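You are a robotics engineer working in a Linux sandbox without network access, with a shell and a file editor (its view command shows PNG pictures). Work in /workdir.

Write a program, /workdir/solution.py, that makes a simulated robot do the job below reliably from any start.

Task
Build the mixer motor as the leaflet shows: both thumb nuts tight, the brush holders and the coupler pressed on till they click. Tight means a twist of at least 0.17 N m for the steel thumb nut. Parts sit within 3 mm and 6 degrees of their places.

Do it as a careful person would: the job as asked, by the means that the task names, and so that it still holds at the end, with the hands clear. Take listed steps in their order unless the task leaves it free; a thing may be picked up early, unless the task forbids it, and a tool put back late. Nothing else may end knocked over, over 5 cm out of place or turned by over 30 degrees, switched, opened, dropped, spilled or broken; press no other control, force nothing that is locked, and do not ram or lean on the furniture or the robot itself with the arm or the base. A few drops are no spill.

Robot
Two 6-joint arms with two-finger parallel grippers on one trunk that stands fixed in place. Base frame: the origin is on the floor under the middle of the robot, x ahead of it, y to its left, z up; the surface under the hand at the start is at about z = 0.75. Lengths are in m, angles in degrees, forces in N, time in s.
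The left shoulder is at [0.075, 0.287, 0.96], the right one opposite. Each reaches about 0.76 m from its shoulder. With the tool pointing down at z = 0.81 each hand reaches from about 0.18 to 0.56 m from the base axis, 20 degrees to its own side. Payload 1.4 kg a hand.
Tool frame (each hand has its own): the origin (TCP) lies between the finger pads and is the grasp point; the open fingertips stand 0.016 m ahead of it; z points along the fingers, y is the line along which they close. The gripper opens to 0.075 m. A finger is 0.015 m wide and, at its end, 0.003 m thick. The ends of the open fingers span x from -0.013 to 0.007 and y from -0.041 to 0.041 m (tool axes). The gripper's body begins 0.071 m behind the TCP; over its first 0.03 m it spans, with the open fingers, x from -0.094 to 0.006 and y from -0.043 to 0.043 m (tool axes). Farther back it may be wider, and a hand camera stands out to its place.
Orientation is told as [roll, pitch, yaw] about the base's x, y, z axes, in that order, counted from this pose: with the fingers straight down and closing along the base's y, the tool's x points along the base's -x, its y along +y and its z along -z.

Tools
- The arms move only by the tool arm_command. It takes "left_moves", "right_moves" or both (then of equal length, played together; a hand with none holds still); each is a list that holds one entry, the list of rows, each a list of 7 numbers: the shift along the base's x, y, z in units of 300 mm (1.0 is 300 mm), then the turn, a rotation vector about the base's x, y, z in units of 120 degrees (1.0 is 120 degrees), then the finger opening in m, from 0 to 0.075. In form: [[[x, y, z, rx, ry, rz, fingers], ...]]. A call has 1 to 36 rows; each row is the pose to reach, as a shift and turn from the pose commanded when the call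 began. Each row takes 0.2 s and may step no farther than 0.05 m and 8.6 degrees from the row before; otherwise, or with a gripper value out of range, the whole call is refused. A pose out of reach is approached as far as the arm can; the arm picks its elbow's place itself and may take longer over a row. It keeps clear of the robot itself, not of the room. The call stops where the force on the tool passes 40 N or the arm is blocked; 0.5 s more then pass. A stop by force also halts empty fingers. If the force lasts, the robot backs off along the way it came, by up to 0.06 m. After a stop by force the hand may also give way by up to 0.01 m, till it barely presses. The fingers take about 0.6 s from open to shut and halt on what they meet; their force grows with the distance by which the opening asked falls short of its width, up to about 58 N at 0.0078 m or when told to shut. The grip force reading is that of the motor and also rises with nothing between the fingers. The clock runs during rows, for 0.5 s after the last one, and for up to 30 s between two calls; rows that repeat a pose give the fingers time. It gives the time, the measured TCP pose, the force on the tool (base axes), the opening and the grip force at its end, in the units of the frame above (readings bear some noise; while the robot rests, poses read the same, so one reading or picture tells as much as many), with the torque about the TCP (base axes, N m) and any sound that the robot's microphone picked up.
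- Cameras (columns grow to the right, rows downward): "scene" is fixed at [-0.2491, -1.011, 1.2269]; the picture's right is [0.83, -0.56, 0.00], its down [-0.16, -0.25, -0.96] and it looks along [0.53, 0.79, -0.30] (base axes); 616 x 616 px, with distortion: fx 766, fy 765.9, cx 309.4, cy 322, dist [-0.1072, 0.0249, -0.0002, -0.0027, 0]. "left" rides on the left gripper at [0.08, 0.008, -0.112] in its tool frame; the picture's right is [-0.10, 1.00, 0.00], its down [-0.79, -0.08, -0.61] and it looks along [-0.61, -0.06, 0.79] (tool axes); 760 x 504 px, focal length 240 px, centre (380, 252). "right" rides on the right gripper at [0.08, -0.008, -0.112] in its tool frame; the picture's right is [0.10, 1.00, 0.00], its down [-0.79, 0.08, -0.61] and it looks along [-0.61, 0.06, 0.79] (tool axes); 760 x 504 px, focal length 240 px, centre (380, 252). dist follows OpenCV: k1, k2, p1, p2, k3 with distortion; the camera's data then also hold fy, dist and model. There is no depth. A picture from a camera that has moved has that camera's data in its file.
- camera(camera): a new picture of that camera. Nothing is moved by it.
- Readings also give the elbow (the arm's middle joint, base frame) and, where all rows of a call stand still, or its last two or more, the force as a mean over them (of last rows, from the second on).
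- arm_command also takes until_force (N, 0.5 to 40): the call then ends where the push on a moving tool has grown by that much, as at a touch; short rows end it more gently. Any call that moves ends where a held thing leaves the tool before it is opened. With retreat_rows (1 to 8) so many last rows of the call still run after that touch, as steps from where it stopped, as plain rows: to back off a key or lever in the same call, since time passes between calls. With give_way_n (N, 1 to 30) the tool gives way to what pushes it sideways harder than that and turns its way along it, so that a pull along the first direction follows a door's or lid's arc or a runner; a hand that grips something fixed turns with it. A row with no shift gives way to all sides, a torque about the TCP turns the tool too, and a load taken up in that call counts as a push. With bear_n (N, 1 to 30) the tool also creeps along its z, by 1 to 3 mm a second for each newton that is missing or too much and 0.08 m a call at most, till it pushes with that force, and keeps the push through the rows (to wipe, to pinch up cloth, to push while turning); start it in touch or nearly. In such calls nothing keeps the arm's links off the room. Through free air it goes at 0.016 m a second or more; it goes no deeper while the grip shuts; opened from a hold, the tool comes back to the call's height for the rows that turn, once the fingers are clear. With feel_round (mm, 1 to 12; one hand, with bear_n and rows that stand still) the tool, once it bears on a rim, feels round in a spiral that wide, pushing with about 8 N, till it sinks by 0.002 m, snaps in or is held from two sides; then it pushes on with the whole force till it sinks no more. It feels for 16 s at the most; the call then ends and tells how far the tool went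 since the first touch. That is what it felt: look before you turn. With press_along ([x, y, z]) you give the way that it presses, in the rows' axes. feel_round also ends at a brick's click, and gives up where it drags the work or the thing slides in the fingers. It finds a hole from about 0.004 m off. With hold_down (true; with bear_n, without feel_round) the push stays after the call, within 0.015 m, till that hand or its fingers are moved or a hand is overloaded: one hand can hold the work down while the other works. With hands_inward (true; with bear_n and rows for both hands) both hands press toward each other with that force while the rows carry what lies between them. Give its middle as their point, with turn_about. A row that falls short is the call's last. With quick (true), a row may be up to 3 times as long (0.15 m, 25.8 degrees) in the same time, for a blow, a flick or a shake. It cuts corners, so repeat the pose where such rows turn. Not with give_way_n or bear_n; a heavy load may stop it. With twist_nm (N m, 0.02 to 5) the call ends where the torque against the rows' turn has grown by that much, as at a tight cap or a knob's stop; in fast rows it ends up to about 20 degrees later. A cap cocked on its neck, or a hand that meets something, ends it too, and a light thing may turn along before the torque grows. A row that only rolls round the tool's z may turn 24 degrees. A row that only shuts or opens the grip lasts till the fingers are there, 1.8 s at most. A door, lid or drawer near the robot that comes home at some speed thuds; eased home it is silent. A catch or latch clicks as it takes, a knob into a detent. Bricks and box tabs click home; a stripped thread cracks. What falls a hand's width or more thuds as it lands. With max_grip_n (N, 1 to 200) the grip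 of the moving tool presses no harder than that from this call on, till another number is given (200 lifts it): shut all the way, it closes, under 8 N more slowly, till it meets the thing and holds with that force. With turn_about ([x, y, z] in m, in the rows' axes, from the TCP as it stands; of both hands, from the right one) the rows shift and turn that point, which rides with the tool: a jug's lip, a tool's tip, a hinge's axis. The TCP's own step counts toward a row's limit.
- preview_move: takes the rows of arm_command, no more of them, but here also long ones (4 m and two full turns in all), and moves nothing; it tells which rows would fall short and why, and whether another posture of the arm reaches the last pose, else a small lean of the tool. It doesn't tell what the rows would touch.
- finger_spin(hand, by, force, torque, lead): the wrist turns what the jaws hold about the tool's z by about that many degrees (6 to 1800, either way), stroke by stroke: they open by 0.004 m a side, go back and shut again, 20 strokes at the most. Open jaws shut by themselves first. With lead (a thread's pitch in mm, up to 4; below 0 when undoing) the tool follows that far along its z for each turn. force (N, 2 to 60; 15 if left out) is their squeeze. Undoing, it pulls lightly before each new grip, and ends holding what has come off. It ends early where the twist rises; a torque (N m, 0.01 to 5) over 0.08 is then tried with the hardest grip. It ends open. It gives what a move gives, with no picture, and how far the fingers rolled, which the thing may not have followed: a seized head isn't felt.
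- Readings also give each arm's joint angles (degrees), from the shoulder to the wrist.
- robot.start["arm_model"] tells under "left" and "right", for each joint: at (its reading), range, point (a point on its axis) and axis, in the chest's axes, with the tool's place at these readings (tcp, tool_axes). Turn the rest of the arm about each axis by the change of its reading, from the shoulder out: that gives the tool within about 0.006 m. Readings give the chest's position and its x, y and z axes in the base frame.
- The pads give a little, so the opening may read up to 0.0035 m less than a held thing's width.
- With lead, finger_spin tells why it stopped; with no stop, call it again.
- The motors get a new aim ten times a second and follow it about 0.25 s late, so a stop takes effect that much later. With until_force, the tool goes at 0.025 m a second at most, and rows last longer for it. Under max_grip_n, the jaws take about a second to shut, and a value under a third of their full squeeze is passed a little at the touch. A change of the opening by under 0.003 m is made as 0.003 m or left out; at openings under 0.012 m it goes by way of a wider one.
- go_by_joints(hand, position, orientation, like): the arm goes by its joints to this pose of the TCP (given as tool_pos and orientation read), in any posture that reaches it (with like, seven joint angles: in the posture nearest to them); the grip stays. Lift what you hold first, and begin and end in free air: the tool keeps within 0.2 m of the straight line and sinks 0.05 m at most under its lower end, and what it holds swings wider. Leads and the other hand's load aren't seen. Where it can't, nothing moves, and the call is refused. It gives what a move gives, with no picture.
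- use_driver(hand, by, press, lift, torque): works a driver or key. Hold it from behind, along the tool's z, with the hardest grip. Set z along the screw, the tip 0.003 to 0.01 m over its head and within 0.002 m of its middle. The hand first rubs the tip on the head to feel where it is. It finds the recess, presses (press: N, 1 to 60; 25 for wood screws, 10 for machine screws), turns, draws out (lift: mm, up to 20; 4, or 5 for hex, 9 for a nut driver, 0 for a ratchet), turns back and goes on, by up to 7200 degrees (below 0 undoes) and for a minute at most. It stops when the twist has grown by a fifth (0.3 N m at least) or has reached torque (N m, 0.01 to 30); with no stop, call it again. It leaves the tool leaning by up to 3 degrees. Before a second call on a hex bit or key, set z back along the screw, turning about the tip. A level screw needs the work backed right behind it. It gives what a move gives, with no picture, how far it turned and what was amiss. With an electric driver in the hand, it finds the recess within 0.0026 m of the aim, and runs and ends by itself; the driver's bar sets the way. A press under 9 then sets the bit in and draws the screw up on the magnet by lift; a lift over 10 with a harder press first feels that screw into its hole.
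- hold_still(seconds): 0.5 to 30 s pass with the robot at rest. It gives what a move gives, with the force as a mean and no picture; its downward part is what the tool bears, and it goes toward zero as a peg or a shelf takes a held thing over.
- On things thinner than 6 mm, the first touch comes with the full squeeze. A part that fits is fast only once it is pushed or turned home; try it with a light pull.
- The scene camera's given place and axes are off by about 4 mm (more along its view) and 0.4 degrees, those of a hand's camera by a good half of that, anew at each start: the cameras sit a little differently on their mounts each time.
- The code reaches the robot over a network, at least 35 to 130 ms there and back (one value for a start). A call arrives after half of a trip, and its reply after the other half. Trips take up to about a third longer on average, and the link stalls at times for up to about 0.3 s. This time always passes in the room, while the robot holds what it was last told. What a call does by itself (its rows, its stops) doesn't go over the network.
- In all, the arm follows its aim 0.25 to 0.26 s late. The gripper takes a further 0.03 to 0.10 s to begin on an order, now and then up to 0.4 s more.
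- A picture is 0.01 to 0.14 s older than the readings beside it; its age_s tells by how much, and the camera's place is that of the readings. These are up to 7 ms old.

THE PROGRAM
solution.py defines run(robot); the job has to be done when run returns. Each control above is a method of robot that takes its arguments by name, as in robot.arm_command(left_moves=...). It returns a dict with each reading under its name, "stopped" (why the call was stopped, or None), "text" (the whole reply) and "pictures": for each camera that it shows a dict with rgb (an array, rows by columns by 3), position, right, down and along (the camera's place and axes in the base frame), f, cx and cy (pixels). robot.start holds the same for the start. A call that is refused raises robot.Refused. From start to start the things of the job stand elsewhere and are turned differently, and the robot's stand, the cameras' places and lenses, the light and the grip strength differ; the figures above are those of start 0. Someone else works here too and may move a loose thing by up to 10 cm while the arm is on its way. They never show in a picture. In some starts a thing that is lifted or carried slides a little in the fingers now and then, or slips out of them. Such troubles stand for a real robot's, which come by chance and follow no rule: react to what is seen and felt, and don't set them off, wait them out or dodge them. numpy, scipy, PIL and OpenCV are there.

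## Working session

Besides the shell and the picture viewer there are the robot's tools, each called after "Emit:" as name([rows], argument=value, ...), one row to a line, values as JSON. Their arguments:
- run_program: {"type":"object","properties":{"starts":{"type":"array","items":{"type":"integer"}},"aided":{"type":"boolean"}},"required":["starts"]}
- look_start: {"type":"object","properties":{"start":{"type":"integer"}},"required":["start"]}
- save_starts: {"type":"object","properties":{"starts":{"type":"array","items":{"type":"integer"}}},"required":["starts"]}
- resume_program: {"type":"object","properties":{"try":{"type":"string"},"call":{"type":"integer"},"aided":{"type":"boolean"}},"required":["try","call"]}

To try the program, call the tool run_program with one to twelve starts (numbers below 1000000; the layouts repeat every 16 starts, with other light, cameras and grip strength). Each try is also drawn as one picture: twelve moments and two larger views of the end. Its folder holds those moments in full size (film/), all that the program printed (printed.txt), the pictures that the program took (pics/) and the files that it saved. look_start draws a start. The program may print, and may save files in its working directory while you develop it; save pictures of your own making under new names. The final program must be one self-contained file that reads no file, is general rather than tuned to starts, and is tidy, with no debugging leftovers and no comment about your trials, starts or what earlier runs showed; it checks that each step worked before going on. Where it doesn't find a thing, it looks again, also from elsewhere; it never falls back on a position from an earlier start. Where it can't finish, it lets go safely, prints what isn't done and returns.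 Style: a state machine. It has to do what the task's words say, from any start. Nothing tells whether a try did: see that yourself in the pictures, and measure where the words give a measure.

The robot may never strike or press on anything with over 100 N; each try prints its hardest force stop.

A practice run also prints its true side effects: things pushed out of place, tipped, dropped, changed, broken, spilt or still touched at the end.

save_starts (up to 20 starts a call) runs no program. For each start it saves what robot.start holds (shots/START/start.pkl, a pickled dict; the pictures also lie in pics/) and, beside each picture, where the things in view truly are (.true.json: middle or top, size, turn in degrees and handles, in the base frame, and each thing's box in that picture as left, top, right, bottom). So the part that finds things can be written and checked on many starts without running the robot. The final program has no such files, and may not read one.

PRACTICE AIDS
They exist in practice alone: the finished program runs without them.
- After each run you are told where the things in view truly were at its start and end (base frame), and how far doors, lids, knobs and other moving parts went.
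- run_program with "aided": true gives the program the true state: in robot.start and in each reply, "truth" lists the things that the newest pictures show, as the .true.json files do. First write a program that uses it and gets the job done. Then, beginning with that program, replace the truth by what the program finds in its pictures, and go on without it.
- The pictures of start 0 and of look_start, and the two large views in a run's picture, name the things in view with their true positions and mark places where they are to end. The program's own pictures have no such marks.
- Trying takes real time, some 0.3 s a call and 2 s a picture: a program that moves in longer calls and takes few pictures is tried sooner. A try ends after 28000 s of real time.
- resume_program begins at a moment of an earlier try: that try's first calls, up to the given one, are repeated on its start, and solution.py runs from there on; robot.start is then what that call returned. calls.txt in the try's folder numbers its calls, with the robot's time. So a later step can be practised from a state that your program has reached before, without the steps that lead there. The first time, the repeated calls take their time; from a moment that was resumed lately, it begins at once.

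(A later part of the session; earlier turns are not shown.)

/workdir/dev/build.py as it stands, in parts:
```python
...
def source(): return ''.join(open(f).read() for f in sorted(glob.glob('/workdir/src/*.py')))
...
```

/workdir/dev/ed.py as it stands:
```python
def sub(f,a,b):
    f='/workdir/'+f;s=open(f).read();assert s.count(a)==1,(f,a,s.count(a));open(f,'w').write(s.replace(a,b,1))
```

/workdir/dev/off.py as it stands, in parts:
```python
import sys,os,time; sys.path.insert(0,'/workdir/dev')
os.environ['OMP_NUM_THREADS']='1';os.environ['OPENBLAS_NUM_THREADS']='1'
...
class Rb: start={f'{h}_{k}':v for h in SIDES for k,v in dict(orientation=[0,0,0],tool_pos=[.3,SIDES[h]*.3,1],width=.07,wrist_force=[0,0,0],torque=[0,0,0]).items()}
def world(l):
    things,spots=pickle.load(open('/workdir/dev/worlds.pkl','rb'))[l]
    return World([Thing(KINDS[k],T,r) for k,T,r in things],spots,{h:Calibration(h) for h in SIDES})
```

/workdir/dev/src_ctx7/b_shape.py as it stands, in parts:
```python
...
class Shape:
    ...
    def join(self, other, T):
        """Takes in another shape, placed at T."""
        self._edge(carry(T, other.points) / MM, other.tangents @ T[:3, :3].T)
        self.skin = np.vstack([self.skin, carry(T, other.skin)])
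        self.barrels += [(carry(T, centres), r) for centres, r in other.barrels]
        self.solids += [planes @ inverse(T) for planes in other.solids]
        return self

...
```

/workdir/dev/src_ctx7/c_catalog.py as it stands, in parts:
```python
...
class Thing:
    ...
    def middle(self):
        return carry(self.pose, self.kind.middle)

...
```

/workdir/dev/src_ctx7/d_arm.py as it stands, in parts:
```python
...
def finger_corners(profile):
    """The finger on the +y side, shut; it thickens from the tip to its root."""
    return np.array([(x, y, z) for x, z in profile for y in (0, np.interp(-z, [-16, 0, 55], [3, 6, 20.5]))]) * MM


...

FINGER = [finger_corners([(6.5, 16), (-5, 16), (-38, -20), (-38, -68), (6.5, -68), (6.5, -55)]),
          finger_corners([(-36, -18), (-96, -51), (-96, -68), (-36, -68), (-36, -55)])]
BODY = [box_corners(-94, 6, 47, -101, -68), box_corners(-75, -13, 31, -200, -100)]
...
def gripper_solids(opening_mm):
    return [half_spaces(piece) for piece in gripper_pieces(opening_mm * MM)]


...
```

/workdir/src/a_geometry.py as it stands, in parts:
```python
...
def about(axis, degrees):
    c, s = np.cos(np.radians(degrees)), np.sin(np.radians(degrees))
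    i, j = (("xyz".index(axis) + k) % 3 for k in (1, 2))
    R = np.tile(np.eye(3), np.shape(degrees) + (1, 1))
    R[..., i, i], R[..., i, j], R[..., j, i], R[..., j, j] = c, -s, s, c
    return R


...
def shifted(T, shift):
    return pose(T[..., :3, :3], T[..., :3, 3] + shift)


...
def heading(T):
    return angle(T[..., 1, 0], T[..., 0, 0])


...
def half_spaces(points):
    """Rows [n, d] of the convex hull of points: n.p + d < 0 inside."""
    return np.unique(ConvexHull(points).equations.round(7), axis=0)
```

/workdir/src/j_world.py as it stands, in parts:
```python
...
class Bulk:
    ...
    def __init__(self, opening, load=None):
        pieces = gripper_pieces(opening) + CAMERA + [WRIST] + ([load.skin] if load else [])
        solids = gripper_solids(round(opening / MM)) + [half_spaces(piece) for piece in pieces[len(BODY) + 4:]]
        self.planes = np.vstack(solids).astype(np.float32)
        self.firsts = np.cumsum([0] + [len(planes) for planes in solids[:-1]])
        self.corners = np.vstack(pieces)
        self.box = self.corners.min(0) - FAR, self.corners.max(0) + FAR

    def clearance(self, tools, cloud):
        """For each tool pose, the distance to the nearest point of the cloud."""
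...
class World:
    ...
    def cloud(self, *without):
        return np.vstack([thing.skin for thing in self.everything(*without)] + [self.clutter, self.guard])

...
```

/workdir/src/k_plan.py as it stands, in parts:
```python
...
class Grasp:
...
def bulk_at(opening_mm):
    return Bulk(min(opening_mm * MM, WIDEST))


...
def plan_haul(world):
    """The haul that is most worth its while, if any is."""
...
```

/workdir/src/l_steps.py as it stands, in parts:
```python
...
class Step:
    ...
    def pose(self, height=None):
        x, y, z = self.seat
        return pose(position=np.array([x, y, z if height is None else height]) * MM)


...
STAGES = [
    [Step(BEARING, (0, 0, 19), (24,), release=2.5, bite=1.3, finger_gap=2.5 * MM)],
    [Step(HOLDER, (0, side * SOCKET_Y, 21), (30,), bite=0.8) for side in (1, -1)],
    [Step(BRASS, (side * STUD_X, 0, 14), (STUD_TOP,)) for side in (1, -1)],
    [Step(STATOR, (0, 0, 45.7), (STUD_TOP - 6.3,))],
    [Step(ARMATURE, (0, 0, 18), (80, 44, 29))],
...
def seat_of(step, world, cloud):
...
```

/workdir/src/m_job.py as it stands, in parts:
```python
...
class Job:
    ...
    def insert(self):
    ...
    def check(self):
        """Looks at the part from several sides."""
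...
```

```bash
cd /workdir; python3 - <<'E'
import sys; sys.path.insert(0,'/workdir/dev')
from ed import sub
sub('src/d_arm.py','[-16, 0, 55], [3, 6, 20.5]','[-16, 8, 56], [3, 6, 25.5]')
sub('src/d_arm.py','''FINGER = [finger_corners([(6.5, 16), (-5, 16), (-38, -20), (-38, -68), (6.5, -68), (6.5, -55)]),
          finger_corners([(-36, -18), (-96, -51), (-96, -68), (-36, -68), (-36, -55)])]''','''FINGER = [finger_corners([(6.5, 16), (-5, 16), (-30, -11), (6.5, -11)]),
          finger_corners([(6.5, -8), (-27, -8), (-38, -20), (-38, -68), (6.5, -68), (6.5, -56), (-38, -56)]),
          finger_corners([(-36, -18), (-96, -51), (-96, -68), (-36, -68), (-36, -56)])]''')
sub('src/j_world.py','''        solids = gripper_solids(round(opening / MM)) + [half_spaces(piece) for piece in pieces[len(BODY) + 4:]]
''','''        solids = gripper_solids(round(opening / MM))
        solids = solids + [half_spaces(piece) for piece in pieces[len(solids):]]
''')
sub('src/l_steps.py','(30,), bite=0.8)','(30,), bite=0.8, finger_gap=3 * MM)')
E
cat > /tmp/a.py <<'E'
import sys; sys.path.insert(0,'/workdir/dev')
from off import *
Rb.Refused=KeyError
for s in map(int,sys.argv[1:]):
    j=Job(Rb);j.world=W=world(s)
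    for i in range(6):
        h=plan_haul(W) if j.hauls<3 else None
        if not h: break
        if h.clearing:
            t=h.clearing.source.thing;W.things.remove(t);u=h.clearing.target.thing;W.things.append(Thing(u.kind,u.settled,u.rest))
        else: W.motor.pose=shifted(W.motor.pose,h.shift);j.hauls+=1
    seat=seat_of(STAGES[0][0],W,W.cloud()).check();b=seat.costs.min(1)
    print(s,W.motor.middle[:2],'%.0f'%heading(W.motor.pose),' '.join('%s%d:%.1f'%('lr'[h],g.pitch,b[h,k]) for h in (0,1) for k,g in enumerate(seat.grasps) if np.isfinite(b[h,k])))
E
(python3 /tmp/a.py 0 1 2 3 4 5 6 7 > /tmp/p1.txt &  python3 /tmp/a.py 8 9 10 11 12 13 14 15 > /tmp/p2.txt; wait); cat /tmp/p1.txt /tmp/p2.txt
```

```text
0 [0.38 0.05] 84 l-8:2.9
1 [ 0.42 -0.07] 167 
2 [0.41 0.04] 84 
3 [ 0.4  -0.02] 96 
4 [ 0.41 -0.09] 89 r-8:3.5
5 [0.44 0.12] 1 l-24:2.7 l-20:2.4 l-16:2.2 l-12:2.2 l-8:2.1
6 [ 0.42 -0.01] 94 
7 [ 0.37 -0.06] 41 r-24:2.6 r-20:2.3 r-16:2.0 r-12:1.7 r-8:1.9
8 [0.38 0.04] -1 l-12:3.2 l-8:2.3
9 [0.39 0.05] 180 l-12:3.2 l-8:2.3
10 [ 0.43 -0.12] 85 
11 [0.41 0.  ] 82 
12 [0.41 0.04] 27 r-24:2.7 r-20:2.3 r-16:2.0 r-12:1.8 r-8:2.0
13 [0.4  0.07] 84 
14 [0.41 0.08] 29 r-24:2.8 r-20:2.6 r-16:2.6 r-12:3.0
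15 [ 0.28 -0.2 ] 45 r-24:2.6 r-20:2.3 r-16:1.9 r-12:1.7 r-8:1.9
```

```bash
cd /workdir/dev; cat > /tmp/b.py <<'E'
import sys; sys.path.insert(0,'/workdir/dev')
from off import *
W=world(2);W.motor.pose=pose(np.eye(3),[.4,0,.75]);c=W.motor.skin;hi=c[:,2]>.785
print(np.arange(45,91,5.))
for pitch in (-32,-24,-16,-12,-8,16,24,32,40):
  g=Grasp(PINCHES[BEARING][0],pitch)
  tools=W.motor.pose@STAGES[0][0].pose(21.5)@pose(about('z',np.arange(45,91,5.)))@g.tool
  print(pitch,'studs',np.minimum(*(bulk_at(o).clearance(tools,c[hi]) for o in (26,31))).round(4)*1e3,'low',np.minimum(*(bulk_at(o).clearance(tools,c[~hi]) for o in (26,31))).round(4)*1e3)
E
python3 /tmp/b.py
```

```text
[45. 50. 55. 60. 65. 70. 75. 80. 85. 90.]
-32 studs [-7.1 -4.7 -2.6 -0.2  2.2  4.8  7.3  8.6 10.2 11.8] low [-1.5 -2.  -1.9 -1.6 -1.8 -2.  -1.  -0.7  0.3  0.1]
-24 studs [-10.   -8.3  -5.9  -3.6  -1.5   1.3   4.1   5.8   7.    9.5] low [-1.  -1.1 -1.8 -1.4 -1.1 -1.2 -0.7  0.3  0.6  0.8]
-16 studs [-11.5 -10.7  -9.1  -7.9  -5.1  -2.9  -1.2   1.8   3.7   6.2] low [-1.  -1.  -1.6 -1.1 -0.4  0.3  1.   1.4  1.   1.5]
-12 studs [-11.1 -10.4 -10.1  -8.8  -7.1  -5.4  -4.   -0.8   0.8   4.1] low [-0.6 -0.9 -1.5 -0.6  0.2  1.   1.4  1.6  1.4  1.7]
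-8 studs [-10.8 -10.4 -10.4  -8.7  -7.   -5.7  -4.9  -3.5  -2.2   1. ] low [-0.3 -0.8 -1.  -0.1  0.8  1.7  1.8  1.7  1.8  1.8]
16 studs [-11.3 -10.3  -7.8  -6.9  -7.   -5.6  -5.1  -4.4  -4.   -3.9] low [-0.4 -0.4  0.8  1.   0.9  0.9  1.   0.8  1.   1. ]
24 studs [ -9.9  -9.6 -10.3  -8.8  -6.8  -6.1  -5.1  -4.4  -4.   -3.6] low [-0.5 -0.2  0.7  0.4  0.6  0.6  0.4  0.7  0.3  0.8]
32 studs [-11.6 -10.8 -10.6  -8.2  -7.3  -6.1  -4.8  -3.5  -2.2  -1.7] low [-0.6 -0.6 -0.1  0.2 -0.1 -0.1  0.2 -0.1  0.5  0.1]
40 studs [-11.4 -11.8  -9.5  -7.   -4.7  -3.9  -2.9  -1.5  -0.3   0.6] low [-0.7 -1.1 -0.5 -0.  -0.3 -0.3 -0.  -0.5  0.2 -0.2]
```

```bash
cd /workdir; ls; wc -l src/*.py
```

```text
dev
pics
runs
shots
solution.py
src
start0
    92 src/a_geometry.py
   123 src/b_shape.py
   156 src/c_catalog.py
   136 src/d_arm.py
   122 src/e_view.py
   112 src/f_calibrate.py
   164 src/g_fit.py
   149 src/h_find.py
   176 src/i_hand.py
   180 src/j_world.py
   331 src/k_plan.py
   130 src/l_steps.py
   489 src/m_job.py
  2360 total
```

```bash
cd /workdir; cat src/k_plan.py src/l_steps.py
```

```text
# ---------------------------------------------------------------- choosing grasps

@dataclass(frozen=True)
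class Pinch:
    """A way to hold a part, in mm: the point on its axis that is gripped, and how far ahead of the TCP that lies."""
    height: float
    depth: float
    width: float
    turn: float = 0         # 0: the fingers close along the part's y; 90: along its x
    steepest: float = 90    # degrees by which the tool may be pitched against the part's axis
    cost: float = 0
    aside: float = 0        # the point lies this far off the axis, along the part's y
    tip: float = 0          # the part is gripped as it lies when turned by this about its y
    slack: float = 3        # by how much the fingers may be too high or too low


def across(*values, **options):
    """Both pinches that close along the part's x as it lies."""
    return [Pinch(*values, turn=turn, **options) for turn in (90, -90)]


def by_faces(height):
    """The pinches for a wheel that stands on its edge."""
    return across(height / 2, 10, height, tip=90, steepest=24, cost=1)


PINCHES = {
    FRAME: across(24, 11, 20, steepest=48, aside=SOCKET_Y),
    BEARING: [Pinch(8, 13, 26, slack=1.2), Pinch(6, 12.5, 26, cost=1.5, slack=1.5), *by_faces(10)],
    HOLDER: [Pinch(17, 11, 15.6, turn=90, steepest=32), Pinch(16, 12, 30, cost=1),
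             *across(11.5, 11, 23, steepest=44, tip=90), Pinch(15, 13, 30, tip=180, steepest=56, cost=1)],
    BRASS: [Pinch(29, 8, 14, slack=4), Pinch(21, 12, 14, cost=1), Pinch(21, 14.5, 14, cost=2, slack=2)],
    STATOR: [Pinch(17, 4, 56, steepest=44, slack=4)],
    ARMATURE: [Pinch(100, 0, 8, slack=20), Pinch(85, 6, 8, cost=1, slack=20)],
    BLUE: [Pinch(13, 9, 14), Pinch(11, 12, 14, cost=1), Pinch(11, 14.5, 14, cost=2, slack=2)],
    BRIDGE: [Pinch(5, 13, 38, steepest=44, slack=1.5), Pinch(6.5, 13, 38, steepest=44, cost=1, slack=1.5)],
    NUT: [Pinch(9.5, 11, 25, slack=1.5), Pinch(6, 13, 25, tip=180, steepest=56, cost=1, slack=2), *by_faces(14)],
    FAN: [Pinch(11, 10, 54, steepest=44)],
    COUPLER: [Pinch(10, 10, 30), Pinch(8, 10, 30, tip=180, steepest=56, cost=1), *by_faces(18)],
}
PICK_GAP, RELEASE_GAP = 9 * MM, 5 * MM      # between an open finger and the part
REGRASP_COST = 4.0


@dataclass(eq=False)
class Grasp:
    pinch: Pinch
    pitch: float

    @property
    def width(self):
        return self.pinch.width * MM

    @cached_property
    def tool(self):
        """The tool's pose in the part's axes."""
        pinch = self.pinch
        R = about("y", -pinch.tip) @ tool_axes(pinch.turn, self.pitch)
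        return pose(R, ([0, pinch.aside, pinch.height] - R @ [0.5, 0, pinch.depth]) * MM)


@lru_cache(maxsize=None)
def grasps_of(kind):
    pitches = np.r_[either_way(56, 4), -90, -78, -66, 66, 78, 90]
    return [Grasp(pinch, pitch) for pinch in PINCHES[kind] for pitch in pitches if abs(pitch) <= pinch.steepest]


def symmetries(kind, T):
    """The turns that leave the part, lying as at T, as it is."""
    if kind.period:
        yaws = np.arange(0, 360, kind.period)
    elif abs(T[2, 2]) > 0.999:
        yaws = np.arange(0, 360, 15)
    else:
        yaws = angle(T[2, 1], T[2, 0]) + np.array([0, 180])
    turns = pose(about("z", yaws))
    flipped = pose(about("y", 180), 2 * kind.middle)
    return np.vstack([turns, turns @ flipped]) if kind.reversible and abs(T[2, 2]) < 0.9 else turns


def shortfall(value, least, ample):
    """A cost that is 0 from ample on, 2 at least, and endless under that."""
    return np.where(value < least, np.inf, 2 * np.clip((ample - value) / (ample - least), 0, 1) ** 2)


@lru_cache(maxsize=None)
def bulk_at(opening_mm):
    return Bulk(min(opening_mm * MM, WIDEST))


def reach_cost(arm, tools, rise):
    low, high = (arm.rough_joints(shifted(tools, lift * UP)) for lift in (0, rise))
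    return shortfall(np.minimum(joint_room(low), joint_room(high) + 1.5), 5, 16) + 0.1 * (low[..., 5] / 90) ** 2


def likeness(tools, other):
    """Whether tool poses lie within 3 cm and 30 degrees of another."""
    cosine = ((tools[:, :3, :3] * other[:3, :3]).sum((1, 2)) - 1) / 2
    return (length(tools[:, :3, 3] - other[:3, 3]) < 0.03) & (cosine > np.cos(np.radians(30)))


class Placement:
    """One pose of a part, and what each grasp of each hand costs there."""

    step = None     # the leaflet's step whose seat this is

    def __init__(self, thing, world, cloud, rise, finger_gap, least_room):
        self.thing, self.cloud, self.rise, self.finger_gap, self.least_room = thing, cloud, rise, finger_gap, least_room
        self.grasps, tools, bulk = grasps_of(thing.kind), self.tools, bulk_at(40)
        tilt = np.degrees(np.arccos(np.clip(-tools[..., 2, 2], -1, 1)))
        upright = tilt < 60
        tools = tools[upright]
        cost = (((tilt / 28) ** 2 + [grasp.pinch.cost / 2 for grasp in self.grasps])[upright]
                + shortfall(bulk.height(tools), 0, 1.5 * MM) + shortfall(bulk.height(tools, 0), 3 * MM, 12 * MM))
        cost += sum(REGRASP_COST * likeness(tools, other) for other in world.shunned)
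        self.costs = np.full((len(SIDES),) + tilt.shape, np.inf)        # for each hand, symmetry and grasp
        self.costs[:, upright] = [cost + reach_cost(world.arms[hand], tools, rise) for hand in SIDES]
        self.checked = False

    @property
    def tools(self):
        turned = self.thing.pose @ symmetries(self.thing.kind, self.thing.pose)
        return turned[:, None] @ np.array([grasp.tool for grasp in grasps_of(self.thing.kind)])

    @property
    def best(self):
        """The cost of each choice of hand and grasp."""
        return self.costs.min(1).ravel()

    def check(self):
        """Adds the cost of what is in the way."""
        tools = self.tools
        for pinch in PINCHES[self.thing.kind] if not self.checked else ():
            open_ = np.isfinite(self.costs).any(0) & [grasp.pinch == pinch for grasp in self.grasps]
            if open_.any():
                room = np.minimum(*(bulk_at(round(pinch.width + 2 * spare / MM)).clearance(tools[open_], self.cloud)
                                    for spare in (0, self.finger_gap)))
                self.costs[:, open_] += shortfall(room, self.least_room, self.least_room + 9 * MM)
        self.checked = True
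        return self

    def keep(self, choice):
        """Leaves only one hand and grasp, as the part is held so already."""
        hand, grasp = divmod(choice, len(self.grasps))
        self.costs[:], self.costs[hand, :, grasp] = np.inf, self.costs[hand, :, grasp].copy()
        return self

    def tool_for(self, choice, near):
        """The best tool pose for this hand and grasp; of much the same ones, that with the least turn from near."""
        hand, grasp = divmod(choice, len(self.grasps))
        tools, costs = self.tools[:, grasp], self.costs[hand, :, grasp]
        return tools[np.argmin(costs + 0.15 * length(gap(near, tools)[:, 3:]))]


@dataclass
class Move:
    """One carry: from where the thing is to a stop on the bench or to its seat."""
    source: Placement
    target: Placement
    choice: int
    cost: float

    @property
    def hand(self):
        return list(SIDES)[self.choice // len(self.source.grasps)]

    @property
    def grasp(self):
        return self.source.grasps[self.choice % len(self.source.grasps)]


def plan_move(source, goals, stops=list):
    """The first carry of the cheapest way to one of the goals. stops() gives the places for changing the grasp."""
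    stops = lru_cache(stops)
    source.check()
    while True:
        cost, way = cheapest_way(source, goals, [])
        if cost > REGRASP_COST + 1:
            cost, way = cheapest_way(source, goals, stops())
        if not np.isfinite(cost):
            return None
        if all(placement.checked for placement in way):
            return Move(source, way[0], int(np.argmin(source.best + way[0].best)), cost)
        for placement in way:
            placement.check()


def cheapest_way(source, goals, stops):
    """The cost and the placements of the best way to a goal. Each stop is a pair: as put down, and as taken up."""
    at_goal = np.array([goal.best for goal in goals])
    onward, ways = at_goal.min(0), [[goals[i]] for i in at_goal.argmin(0)]      # for a part held by each choice
    if stops:
        put, taken = (np.array([placement.best for placement in column]) for column in zip(*stops))
        for _ in range(4):
            leaving = taken + onward
            arriving = put + REGRASP_COST + leaving.min(1)[:, None]
            ways = [[*stops[i], *ways[leaving[i].argmin()]] if arriving[i, choice] < onward[choice] else ways[choice]
                    for choice, i in enumerate(arriving.argmin(0))]
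            onward = np.minimum(onward, arriving.min(0))
    total = source.best + onward
    return total.min(), ways[total.argmin()]


def on_bench(thing, world, cloud, finger_gap=PICK_GAP, least_room=3 * MM):
    """The hand hovers over its grasp so that it clears the thing, to look at it."""
    return Placement(thing, world, cloud, min(thing.skin[:, 2].max() - BENCH, 0.038) + 0.016, finger_gap, least_room)


def ways_to_take(thing, world):
    """The thing where it lies: with the fingers well open, then for a tight spot."""
    cloud = world.cloud(thing)
    yield on_bench(thing, world, cloud)
    yield on_bench(thing, world, cloud, 4 * MM, 0.5 * MM)


def askew(kind, rest):
    """A rest tipped by five degrees more: let go like that, the thing rights itself."""
    low = [(kind.shape.skin @ about("y", tip)[2]).min() / MM for tip in (rest[0], rest[0] + 5)]
    return rest[0] + 5, rest[1] + low[0] - low[1]


def stops_for(thing, world, reserved=()):
    """Where the thing may be put down, lying as it does or nearer upright. The armature is only laid on its side."""
    kind, cloud, stops = thing.kind, world.cloud(thing), []
    rests = kind.rests[1:] if kind is ARMATURE else [rest for rest in kind.rests if rest[0] <= thing.rest[0]]
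    for spot, rest in product(world.free_spots(thing, reserved), rests):
        def placements(lying, period):
            return [on_bench(Thing(kind, kind.resting(lying, yaw, spot), rest), world, cloud, least_room=5 * MM)
                    for yaw in range(0, period, 30)]

        settled = placements(rest, 360 if rest[0] == 90 else kind.period or 30)
        stops += zip(settled, settled)
        if rest[0] < thing.rest[0]:
            stops += zip(placements(askew(kind, rest), 360), cycle(settled))
    return stops


def plan_aside(source, world, reserved=()):
    """A carry that takes a thing to a free place, away from the reserved spots."""
    goals = [put for put, taken in stops_for(source.thing, world, reserved) if put is taken]
    return plan_move(source, goals) if goals else None


def clear_away(thing, world, reserved):
    return first_of(plan_aside(source, world, reserved) for source in ways_to_take(thing, world))


def first_of(options):
    return next(filter(None, options), None)


# ---------------------------------------------------------------- bringing the frame within easy reach

PLATE = np.array([65, 45]) * MM


@dataclass
class Haul:
    """Sliding the frame over the bench by one of its sockets."""
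    hand: str
    tool: np.ndarray
    shift: np.ndarray
    clearing: Move | None       # a carry that has to clear the way before


def stand_cost(frames, world):
    """How awkward it is to build the motor with the frame at each of these poses."""
    roots = np.array([arm_root(hand)[:2] for hand in SIDES])
    studs = carry(frames, np.array([[STUD_X, 0, 0], [-STUD_X, 0, 0]]) * MM)[..., None, :2]
    middles = frames[:, :2, 3]
    reach = length(middles[:, None] - roots)
    cost = excess(length(studs - roots).min(-1).max(-1), 0.44, 0.01) + excess(reach, 0.46, 0.09).sum(-1)
    for armature in (thing.middle[:2] for thing in world.things if thing.kind is ARMATURE):
        cost += excess(reach[:, np.argmin(length(armature - roots))], 0.46, 0.04) + excess(0.13, length(middles - armature), 0.02)
    walls = np.vstack([world.clutter, world.guard])[:, :2]
    return cost + excess(0.15, cKDTree(walls).query(middles)[0], 0.025)


def excess(value, limit, unit):
    return (np.maximum(value - limit, 0) / unit) ** 2


def off_plate(frame, shifts, points):
    """For each shift, how near the frame's plate comes to the points on its way."""
    points = np.unique((carry(inverse(frame), points)[:, :2] / 0.004).round(), axis=0) * 0.004
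    moves = shifts @ frame[:3, :2]
    return np.min([length(np.maximum(np.abs(points - share * moves[:, None]) - PLATE, 0)).min(1)
                   for share in np.linspace(0, 1, 9)], 0)


def plan_haul(world):
    """The haul that is most worth its while, if any is."""
    frame = world.motor.pose
    shifts = np.insert(spots_in([[-0.27, -0.27], [0.27, 0.27]], 0.015), 2, 0, axis=1)
    corners = carry(shifted(frame, shifts), np.c_[rectangle(*PLATE), np.zeros(4)])[..., :2]
    shifts = shifts[(world.inland(corners).min(1) > -0.005) & (length(shifts) > 0.02) & (length(shifts) < 0.28)]
    blocks = {thing: off_plate(frame, shifts, thing.skin) < (0.012 if thing.kind is BOARD else 0.02) for thing in world.things}
    cost = stand_cost(shifted(frame, shifts), world) + 3 + 10 * length(shifts)
    for thing, blocked in blocks.items():
        cost[blocked] += np.inf if thing.kind in (BOARD, ARMATURE) else 1 + (thing.kind.radius / 0.025) ** 2
    staying = stand_cost(frame[None], world)[0]
    for _ in range(30):
        if not (cost < staying).any():
            return None
        best = np.argmin(cost)
        cost[best] = np.inf
        blockers = [thing for thing in world.things if blocks[thing][best]]
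        way = shifted(frame, np.linspace(0, 1, 5)[:, None] * shifts[best])
        hand, tool = haul_grasp(way, world, world.cloud(world.motor, *blockers))
        if hand is None:
            continue
        swept = carry(way, np.insert(spots_in([-PLATE, PLATE], 0.015), 2, 0, axis=1))[..., :2].reshape(-1, 2)
        largest = max(blockers, key=lambda thing: thing.kind.radius, default=None)
        clearing = largest and clear_away(largest, world, [swept])
        if clearing or not largest:
            return Haul(hand, tool, shifts[best], clearing)
        cost[blocks[largest]] = np.inf
    return None


def haul_grasp(way, world, cloud):
    """The hand, and its first tool pose, that best keeps hold of a socket through these poses of the frame."""
    skin = FRAME.shape.skin
    skin = skin[(np.abs(skin[:, 1]) < 15 * MM) | (skin[:, 2] < 13.5 * MM)]
    stands = [Placement(Thing(FRAME, T), world, np.vstack([cloud, carry(T, skin)]), 0.03, RELEASE_GAP, 2 * MM).check()
              for T in way]
    costs = sum(stand.costs for stand in stands)
    hand, *grasp = np.unravel_index(np.argmin(costs), costs.shape)
    return list(SIDES)[hand] if np.isfinite(costs.min()) else None, stands[0].tools[tuple(grasp)]


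# ---------------------------------------------------------------- the leaflet's steps

@dataclass(eq=False)
class Step:
    kind: Kind
    seat: tuple             # where the part's origin belongs, in mm in the frame's axes
    gates: tuple            # its heights where it has to find a hole or a pin
    release: float = 0      # how far over the seat it may be let go
    bite: float = 4         # how far under the last gate it is known to be in
    finger_gap: float = RELEASE_GAP

    @property
    def bottom(self):
        return self.seat[2] + self.release

    @property
    def top(self):
        """A height at which the part passes over the motor."""
        return max(self.gates[0], STUD_TOP) + 15

    def pose(self, height=None):
        x, y, z = self.seat
        return pose(position=np.array([x, y, z if height is None else height]) * MM)


SHAFT_TOP = 141
STAGES = [
    [Step(BEARING, (0, 0, 19), (24,), release=2.5, bite=1.3, finger_gap=2.5 * MM)],
    [Step(HOLDER, (0, side * SOCKET_Y, 21), (30,), bite=0.8, finger_gap=3 * MM) for side in (1, -1)],
    [Step(BRASS, (side * STUD_X, 0, 14), (STUD_TOP,)) for side in (1, -1)],
    [Step(STATOR, (0, 0, 45.7), (STUD_TOP - 6.3,))],
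    [Step(ARMATURE, (0, 0, 18), (80, 44, 29))],
    [Step(BLUE, (side * STUD_X, 0, 72), (STUD_TOP,)) for side in (1, -1)],
    [Step(BRIDGE, (0, 0, 92), (SHAFT_TOP, STUD_TOP))],
    [Step(NUT, (side * STUD_X, 0, 99.6), (STUD_TOP,), release=3.4, bite=1) for side in (1, -1)],
    [Step(BEARING, (0, 0, 100), (SHAFT_TOP, 105), release=2.5, bite=1.3)],
    [Step(FAN, (0, 0, 110), (SHAFT_TOP,))],
    [Step(COUPLER, (0, 0, 129), (SHAFT_TOP,))],
]
CLICKING = (HOLDER, COUPLER)


def round_stud(seat, yaws, grasp):
    return seat @ pose(about("z", yaws)) @ grasp.tool


def longest_stroke(arm, seat, grasp, cloud):
    """The angles of the longest clockwise turn that the hand has room for round a nut's seat."""
    yaws = -np.arange(0, 720, 6.0)
    tools = round_stud(seat, yaws, grasp)
    free = joint_room(arm.rough_joints(tools)) > 9
    if free.any():
        free[free] = bulk_at(35).clearance(tools[free], cloud[cloud[:, 2] > BENCH + STUD_TOP * MM]) > 3 * MM
    return max((part[1:] for part in np.split(yaws, np.flatnonzero(~free))), key=len)


def seat_of(step, world, cloud):
    part = Thing(step.kind, world.motor.pose @ step.pose(step.bottom))
    seat = Placement(part, world, cloud, (step.top - step.bottom) * MM, step.finger_gap, 0.5 * MM)
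    seat.step = step
    for (i, hand), (j, grasp) in product(enumerate(SIDES), enumerate(seat.grasps)) if step.kind is NUT else ():
        fit = abs(grasp.pitch) <= 32 and not grasp.pinch.tip
        stroke = longest_stroke(world.arms[hand], world.motor.pose @ step.pose(), grasp, cloud) if fit else []
        seat.costs[i, :, j] += 200 / len(stroke) + (grasp.pitch / 6) ** 2 if len(stroke) > 6 else np.inf
    return seat


def plan_toward(steps, source, world):
    """The next carry on the cheapest way from source to the seat of one of the steps."""
    cloud = world.cloud(source.thing)
    return plan_move(source, [seat_of(step, world, cloud) for step in steps], lambda: stops_for(source.thing, world))


def plan_step(steps, parts, world):
    """The cheapest next carry of one of the parts."""
    for sources in zip(*(ways_to_take(part, world) for part in parts)):
        moves = [move for move in (plan_toward(steps, source, world) for source in sources) if move]
        if moves:
            return min(moves, key=lambda move: move.cost)
    return None


def plan_room(steps, part, world):
    """A carry that takes away a neighbour which keeps the part from its seat."""
    crowded_spots = np.array([part.middle[:2], world.motor.middle[:2]])
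    reserved = np.vstack([ring(radius, 12, spot) for spot in crowded_spots for radius in (0.03, 0.07)])
    distances = {other: (length(crowded_spots - other.middle[:2]) - [0, 0.04]).min()
                 for other in world.things if other is not part and other.kind is not BOARD}
    roomier = copy(world)
    for other in sorted(distances, key=distances.get)[:4]:
        move = clear_away(other, world, [reserved])
        if move:
            roomier.things = [thing for thing in roomier.things if thing is not other]
            if plan_step(steps, [part], roomier):
                return move
    return None


# ---------------------------------------------------------------- places to look from

# x, y (to the hand's own side), yaw, pitch and lean of the tool for a look round the whole bench
SURVEY = [(0.30, 0.34, 0, 0, 0), (0.45, 0.36, 0, 25, 0), (0.42, 0.44, -75, 5, 0), (0.36, 0.26, 0, 5, 25),
          (0.43, 0.26, -85, 0, 0), (0.45, 0.20, 0, 25, 0), (0.41, 0.08, -95, 5, 10), (0.43, 0.03, -10, 25, 0),
          (0.30, 0.08, -20, 0, 0), (0.38, 0.13, 55, 5, -10), (0.43, 0.30, 75, 0, -10), (0.36, 0.30, 10, 10, -25)]
# outward and sideways shift, yaw and pitch of the tool for a look round one place
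CLOSE_UP = [(-0.09, 0, 0, 0), (-0.02, 0.09, -50, 0), (0.04, 0.04, 30, 15), (0.04, -0.04, -30, 15), (-0.02, -0.09, 50, 0)]


def survey_pose(hand, x, y, yaw, pitch, lean, height):
    side = SIDES[hand]
    return pose(tool_axes(side * yaw, pitch, side * lean), [x, side * y, height])


def parking(hand):
    return survey_pose(hand, 0.24, 0.45, 30, 0, 0, 1.0)


def lifted(hand, T, height):
    return chain(hand, raised(hand, joints_for(hand, T), height))[0]


def close_ups(hands, place, height):
    """The nearest of the hands, with tool poses that show the place from several sides."""
    hand = min(hands, key=lambda name: length(place - arm_root(name)))
    bearing = angle(*(place - arm_root(hand))[1::-1])
    for out, aside, yaw, pitch in CLOSE_UP:
        T = pose(tool_axes(bearing + yaw, pitch), np.append(place[:2], height) + about("z", bearing) @ [out, aside, 0])
        yield hand, lifted(hand, T, height)
```

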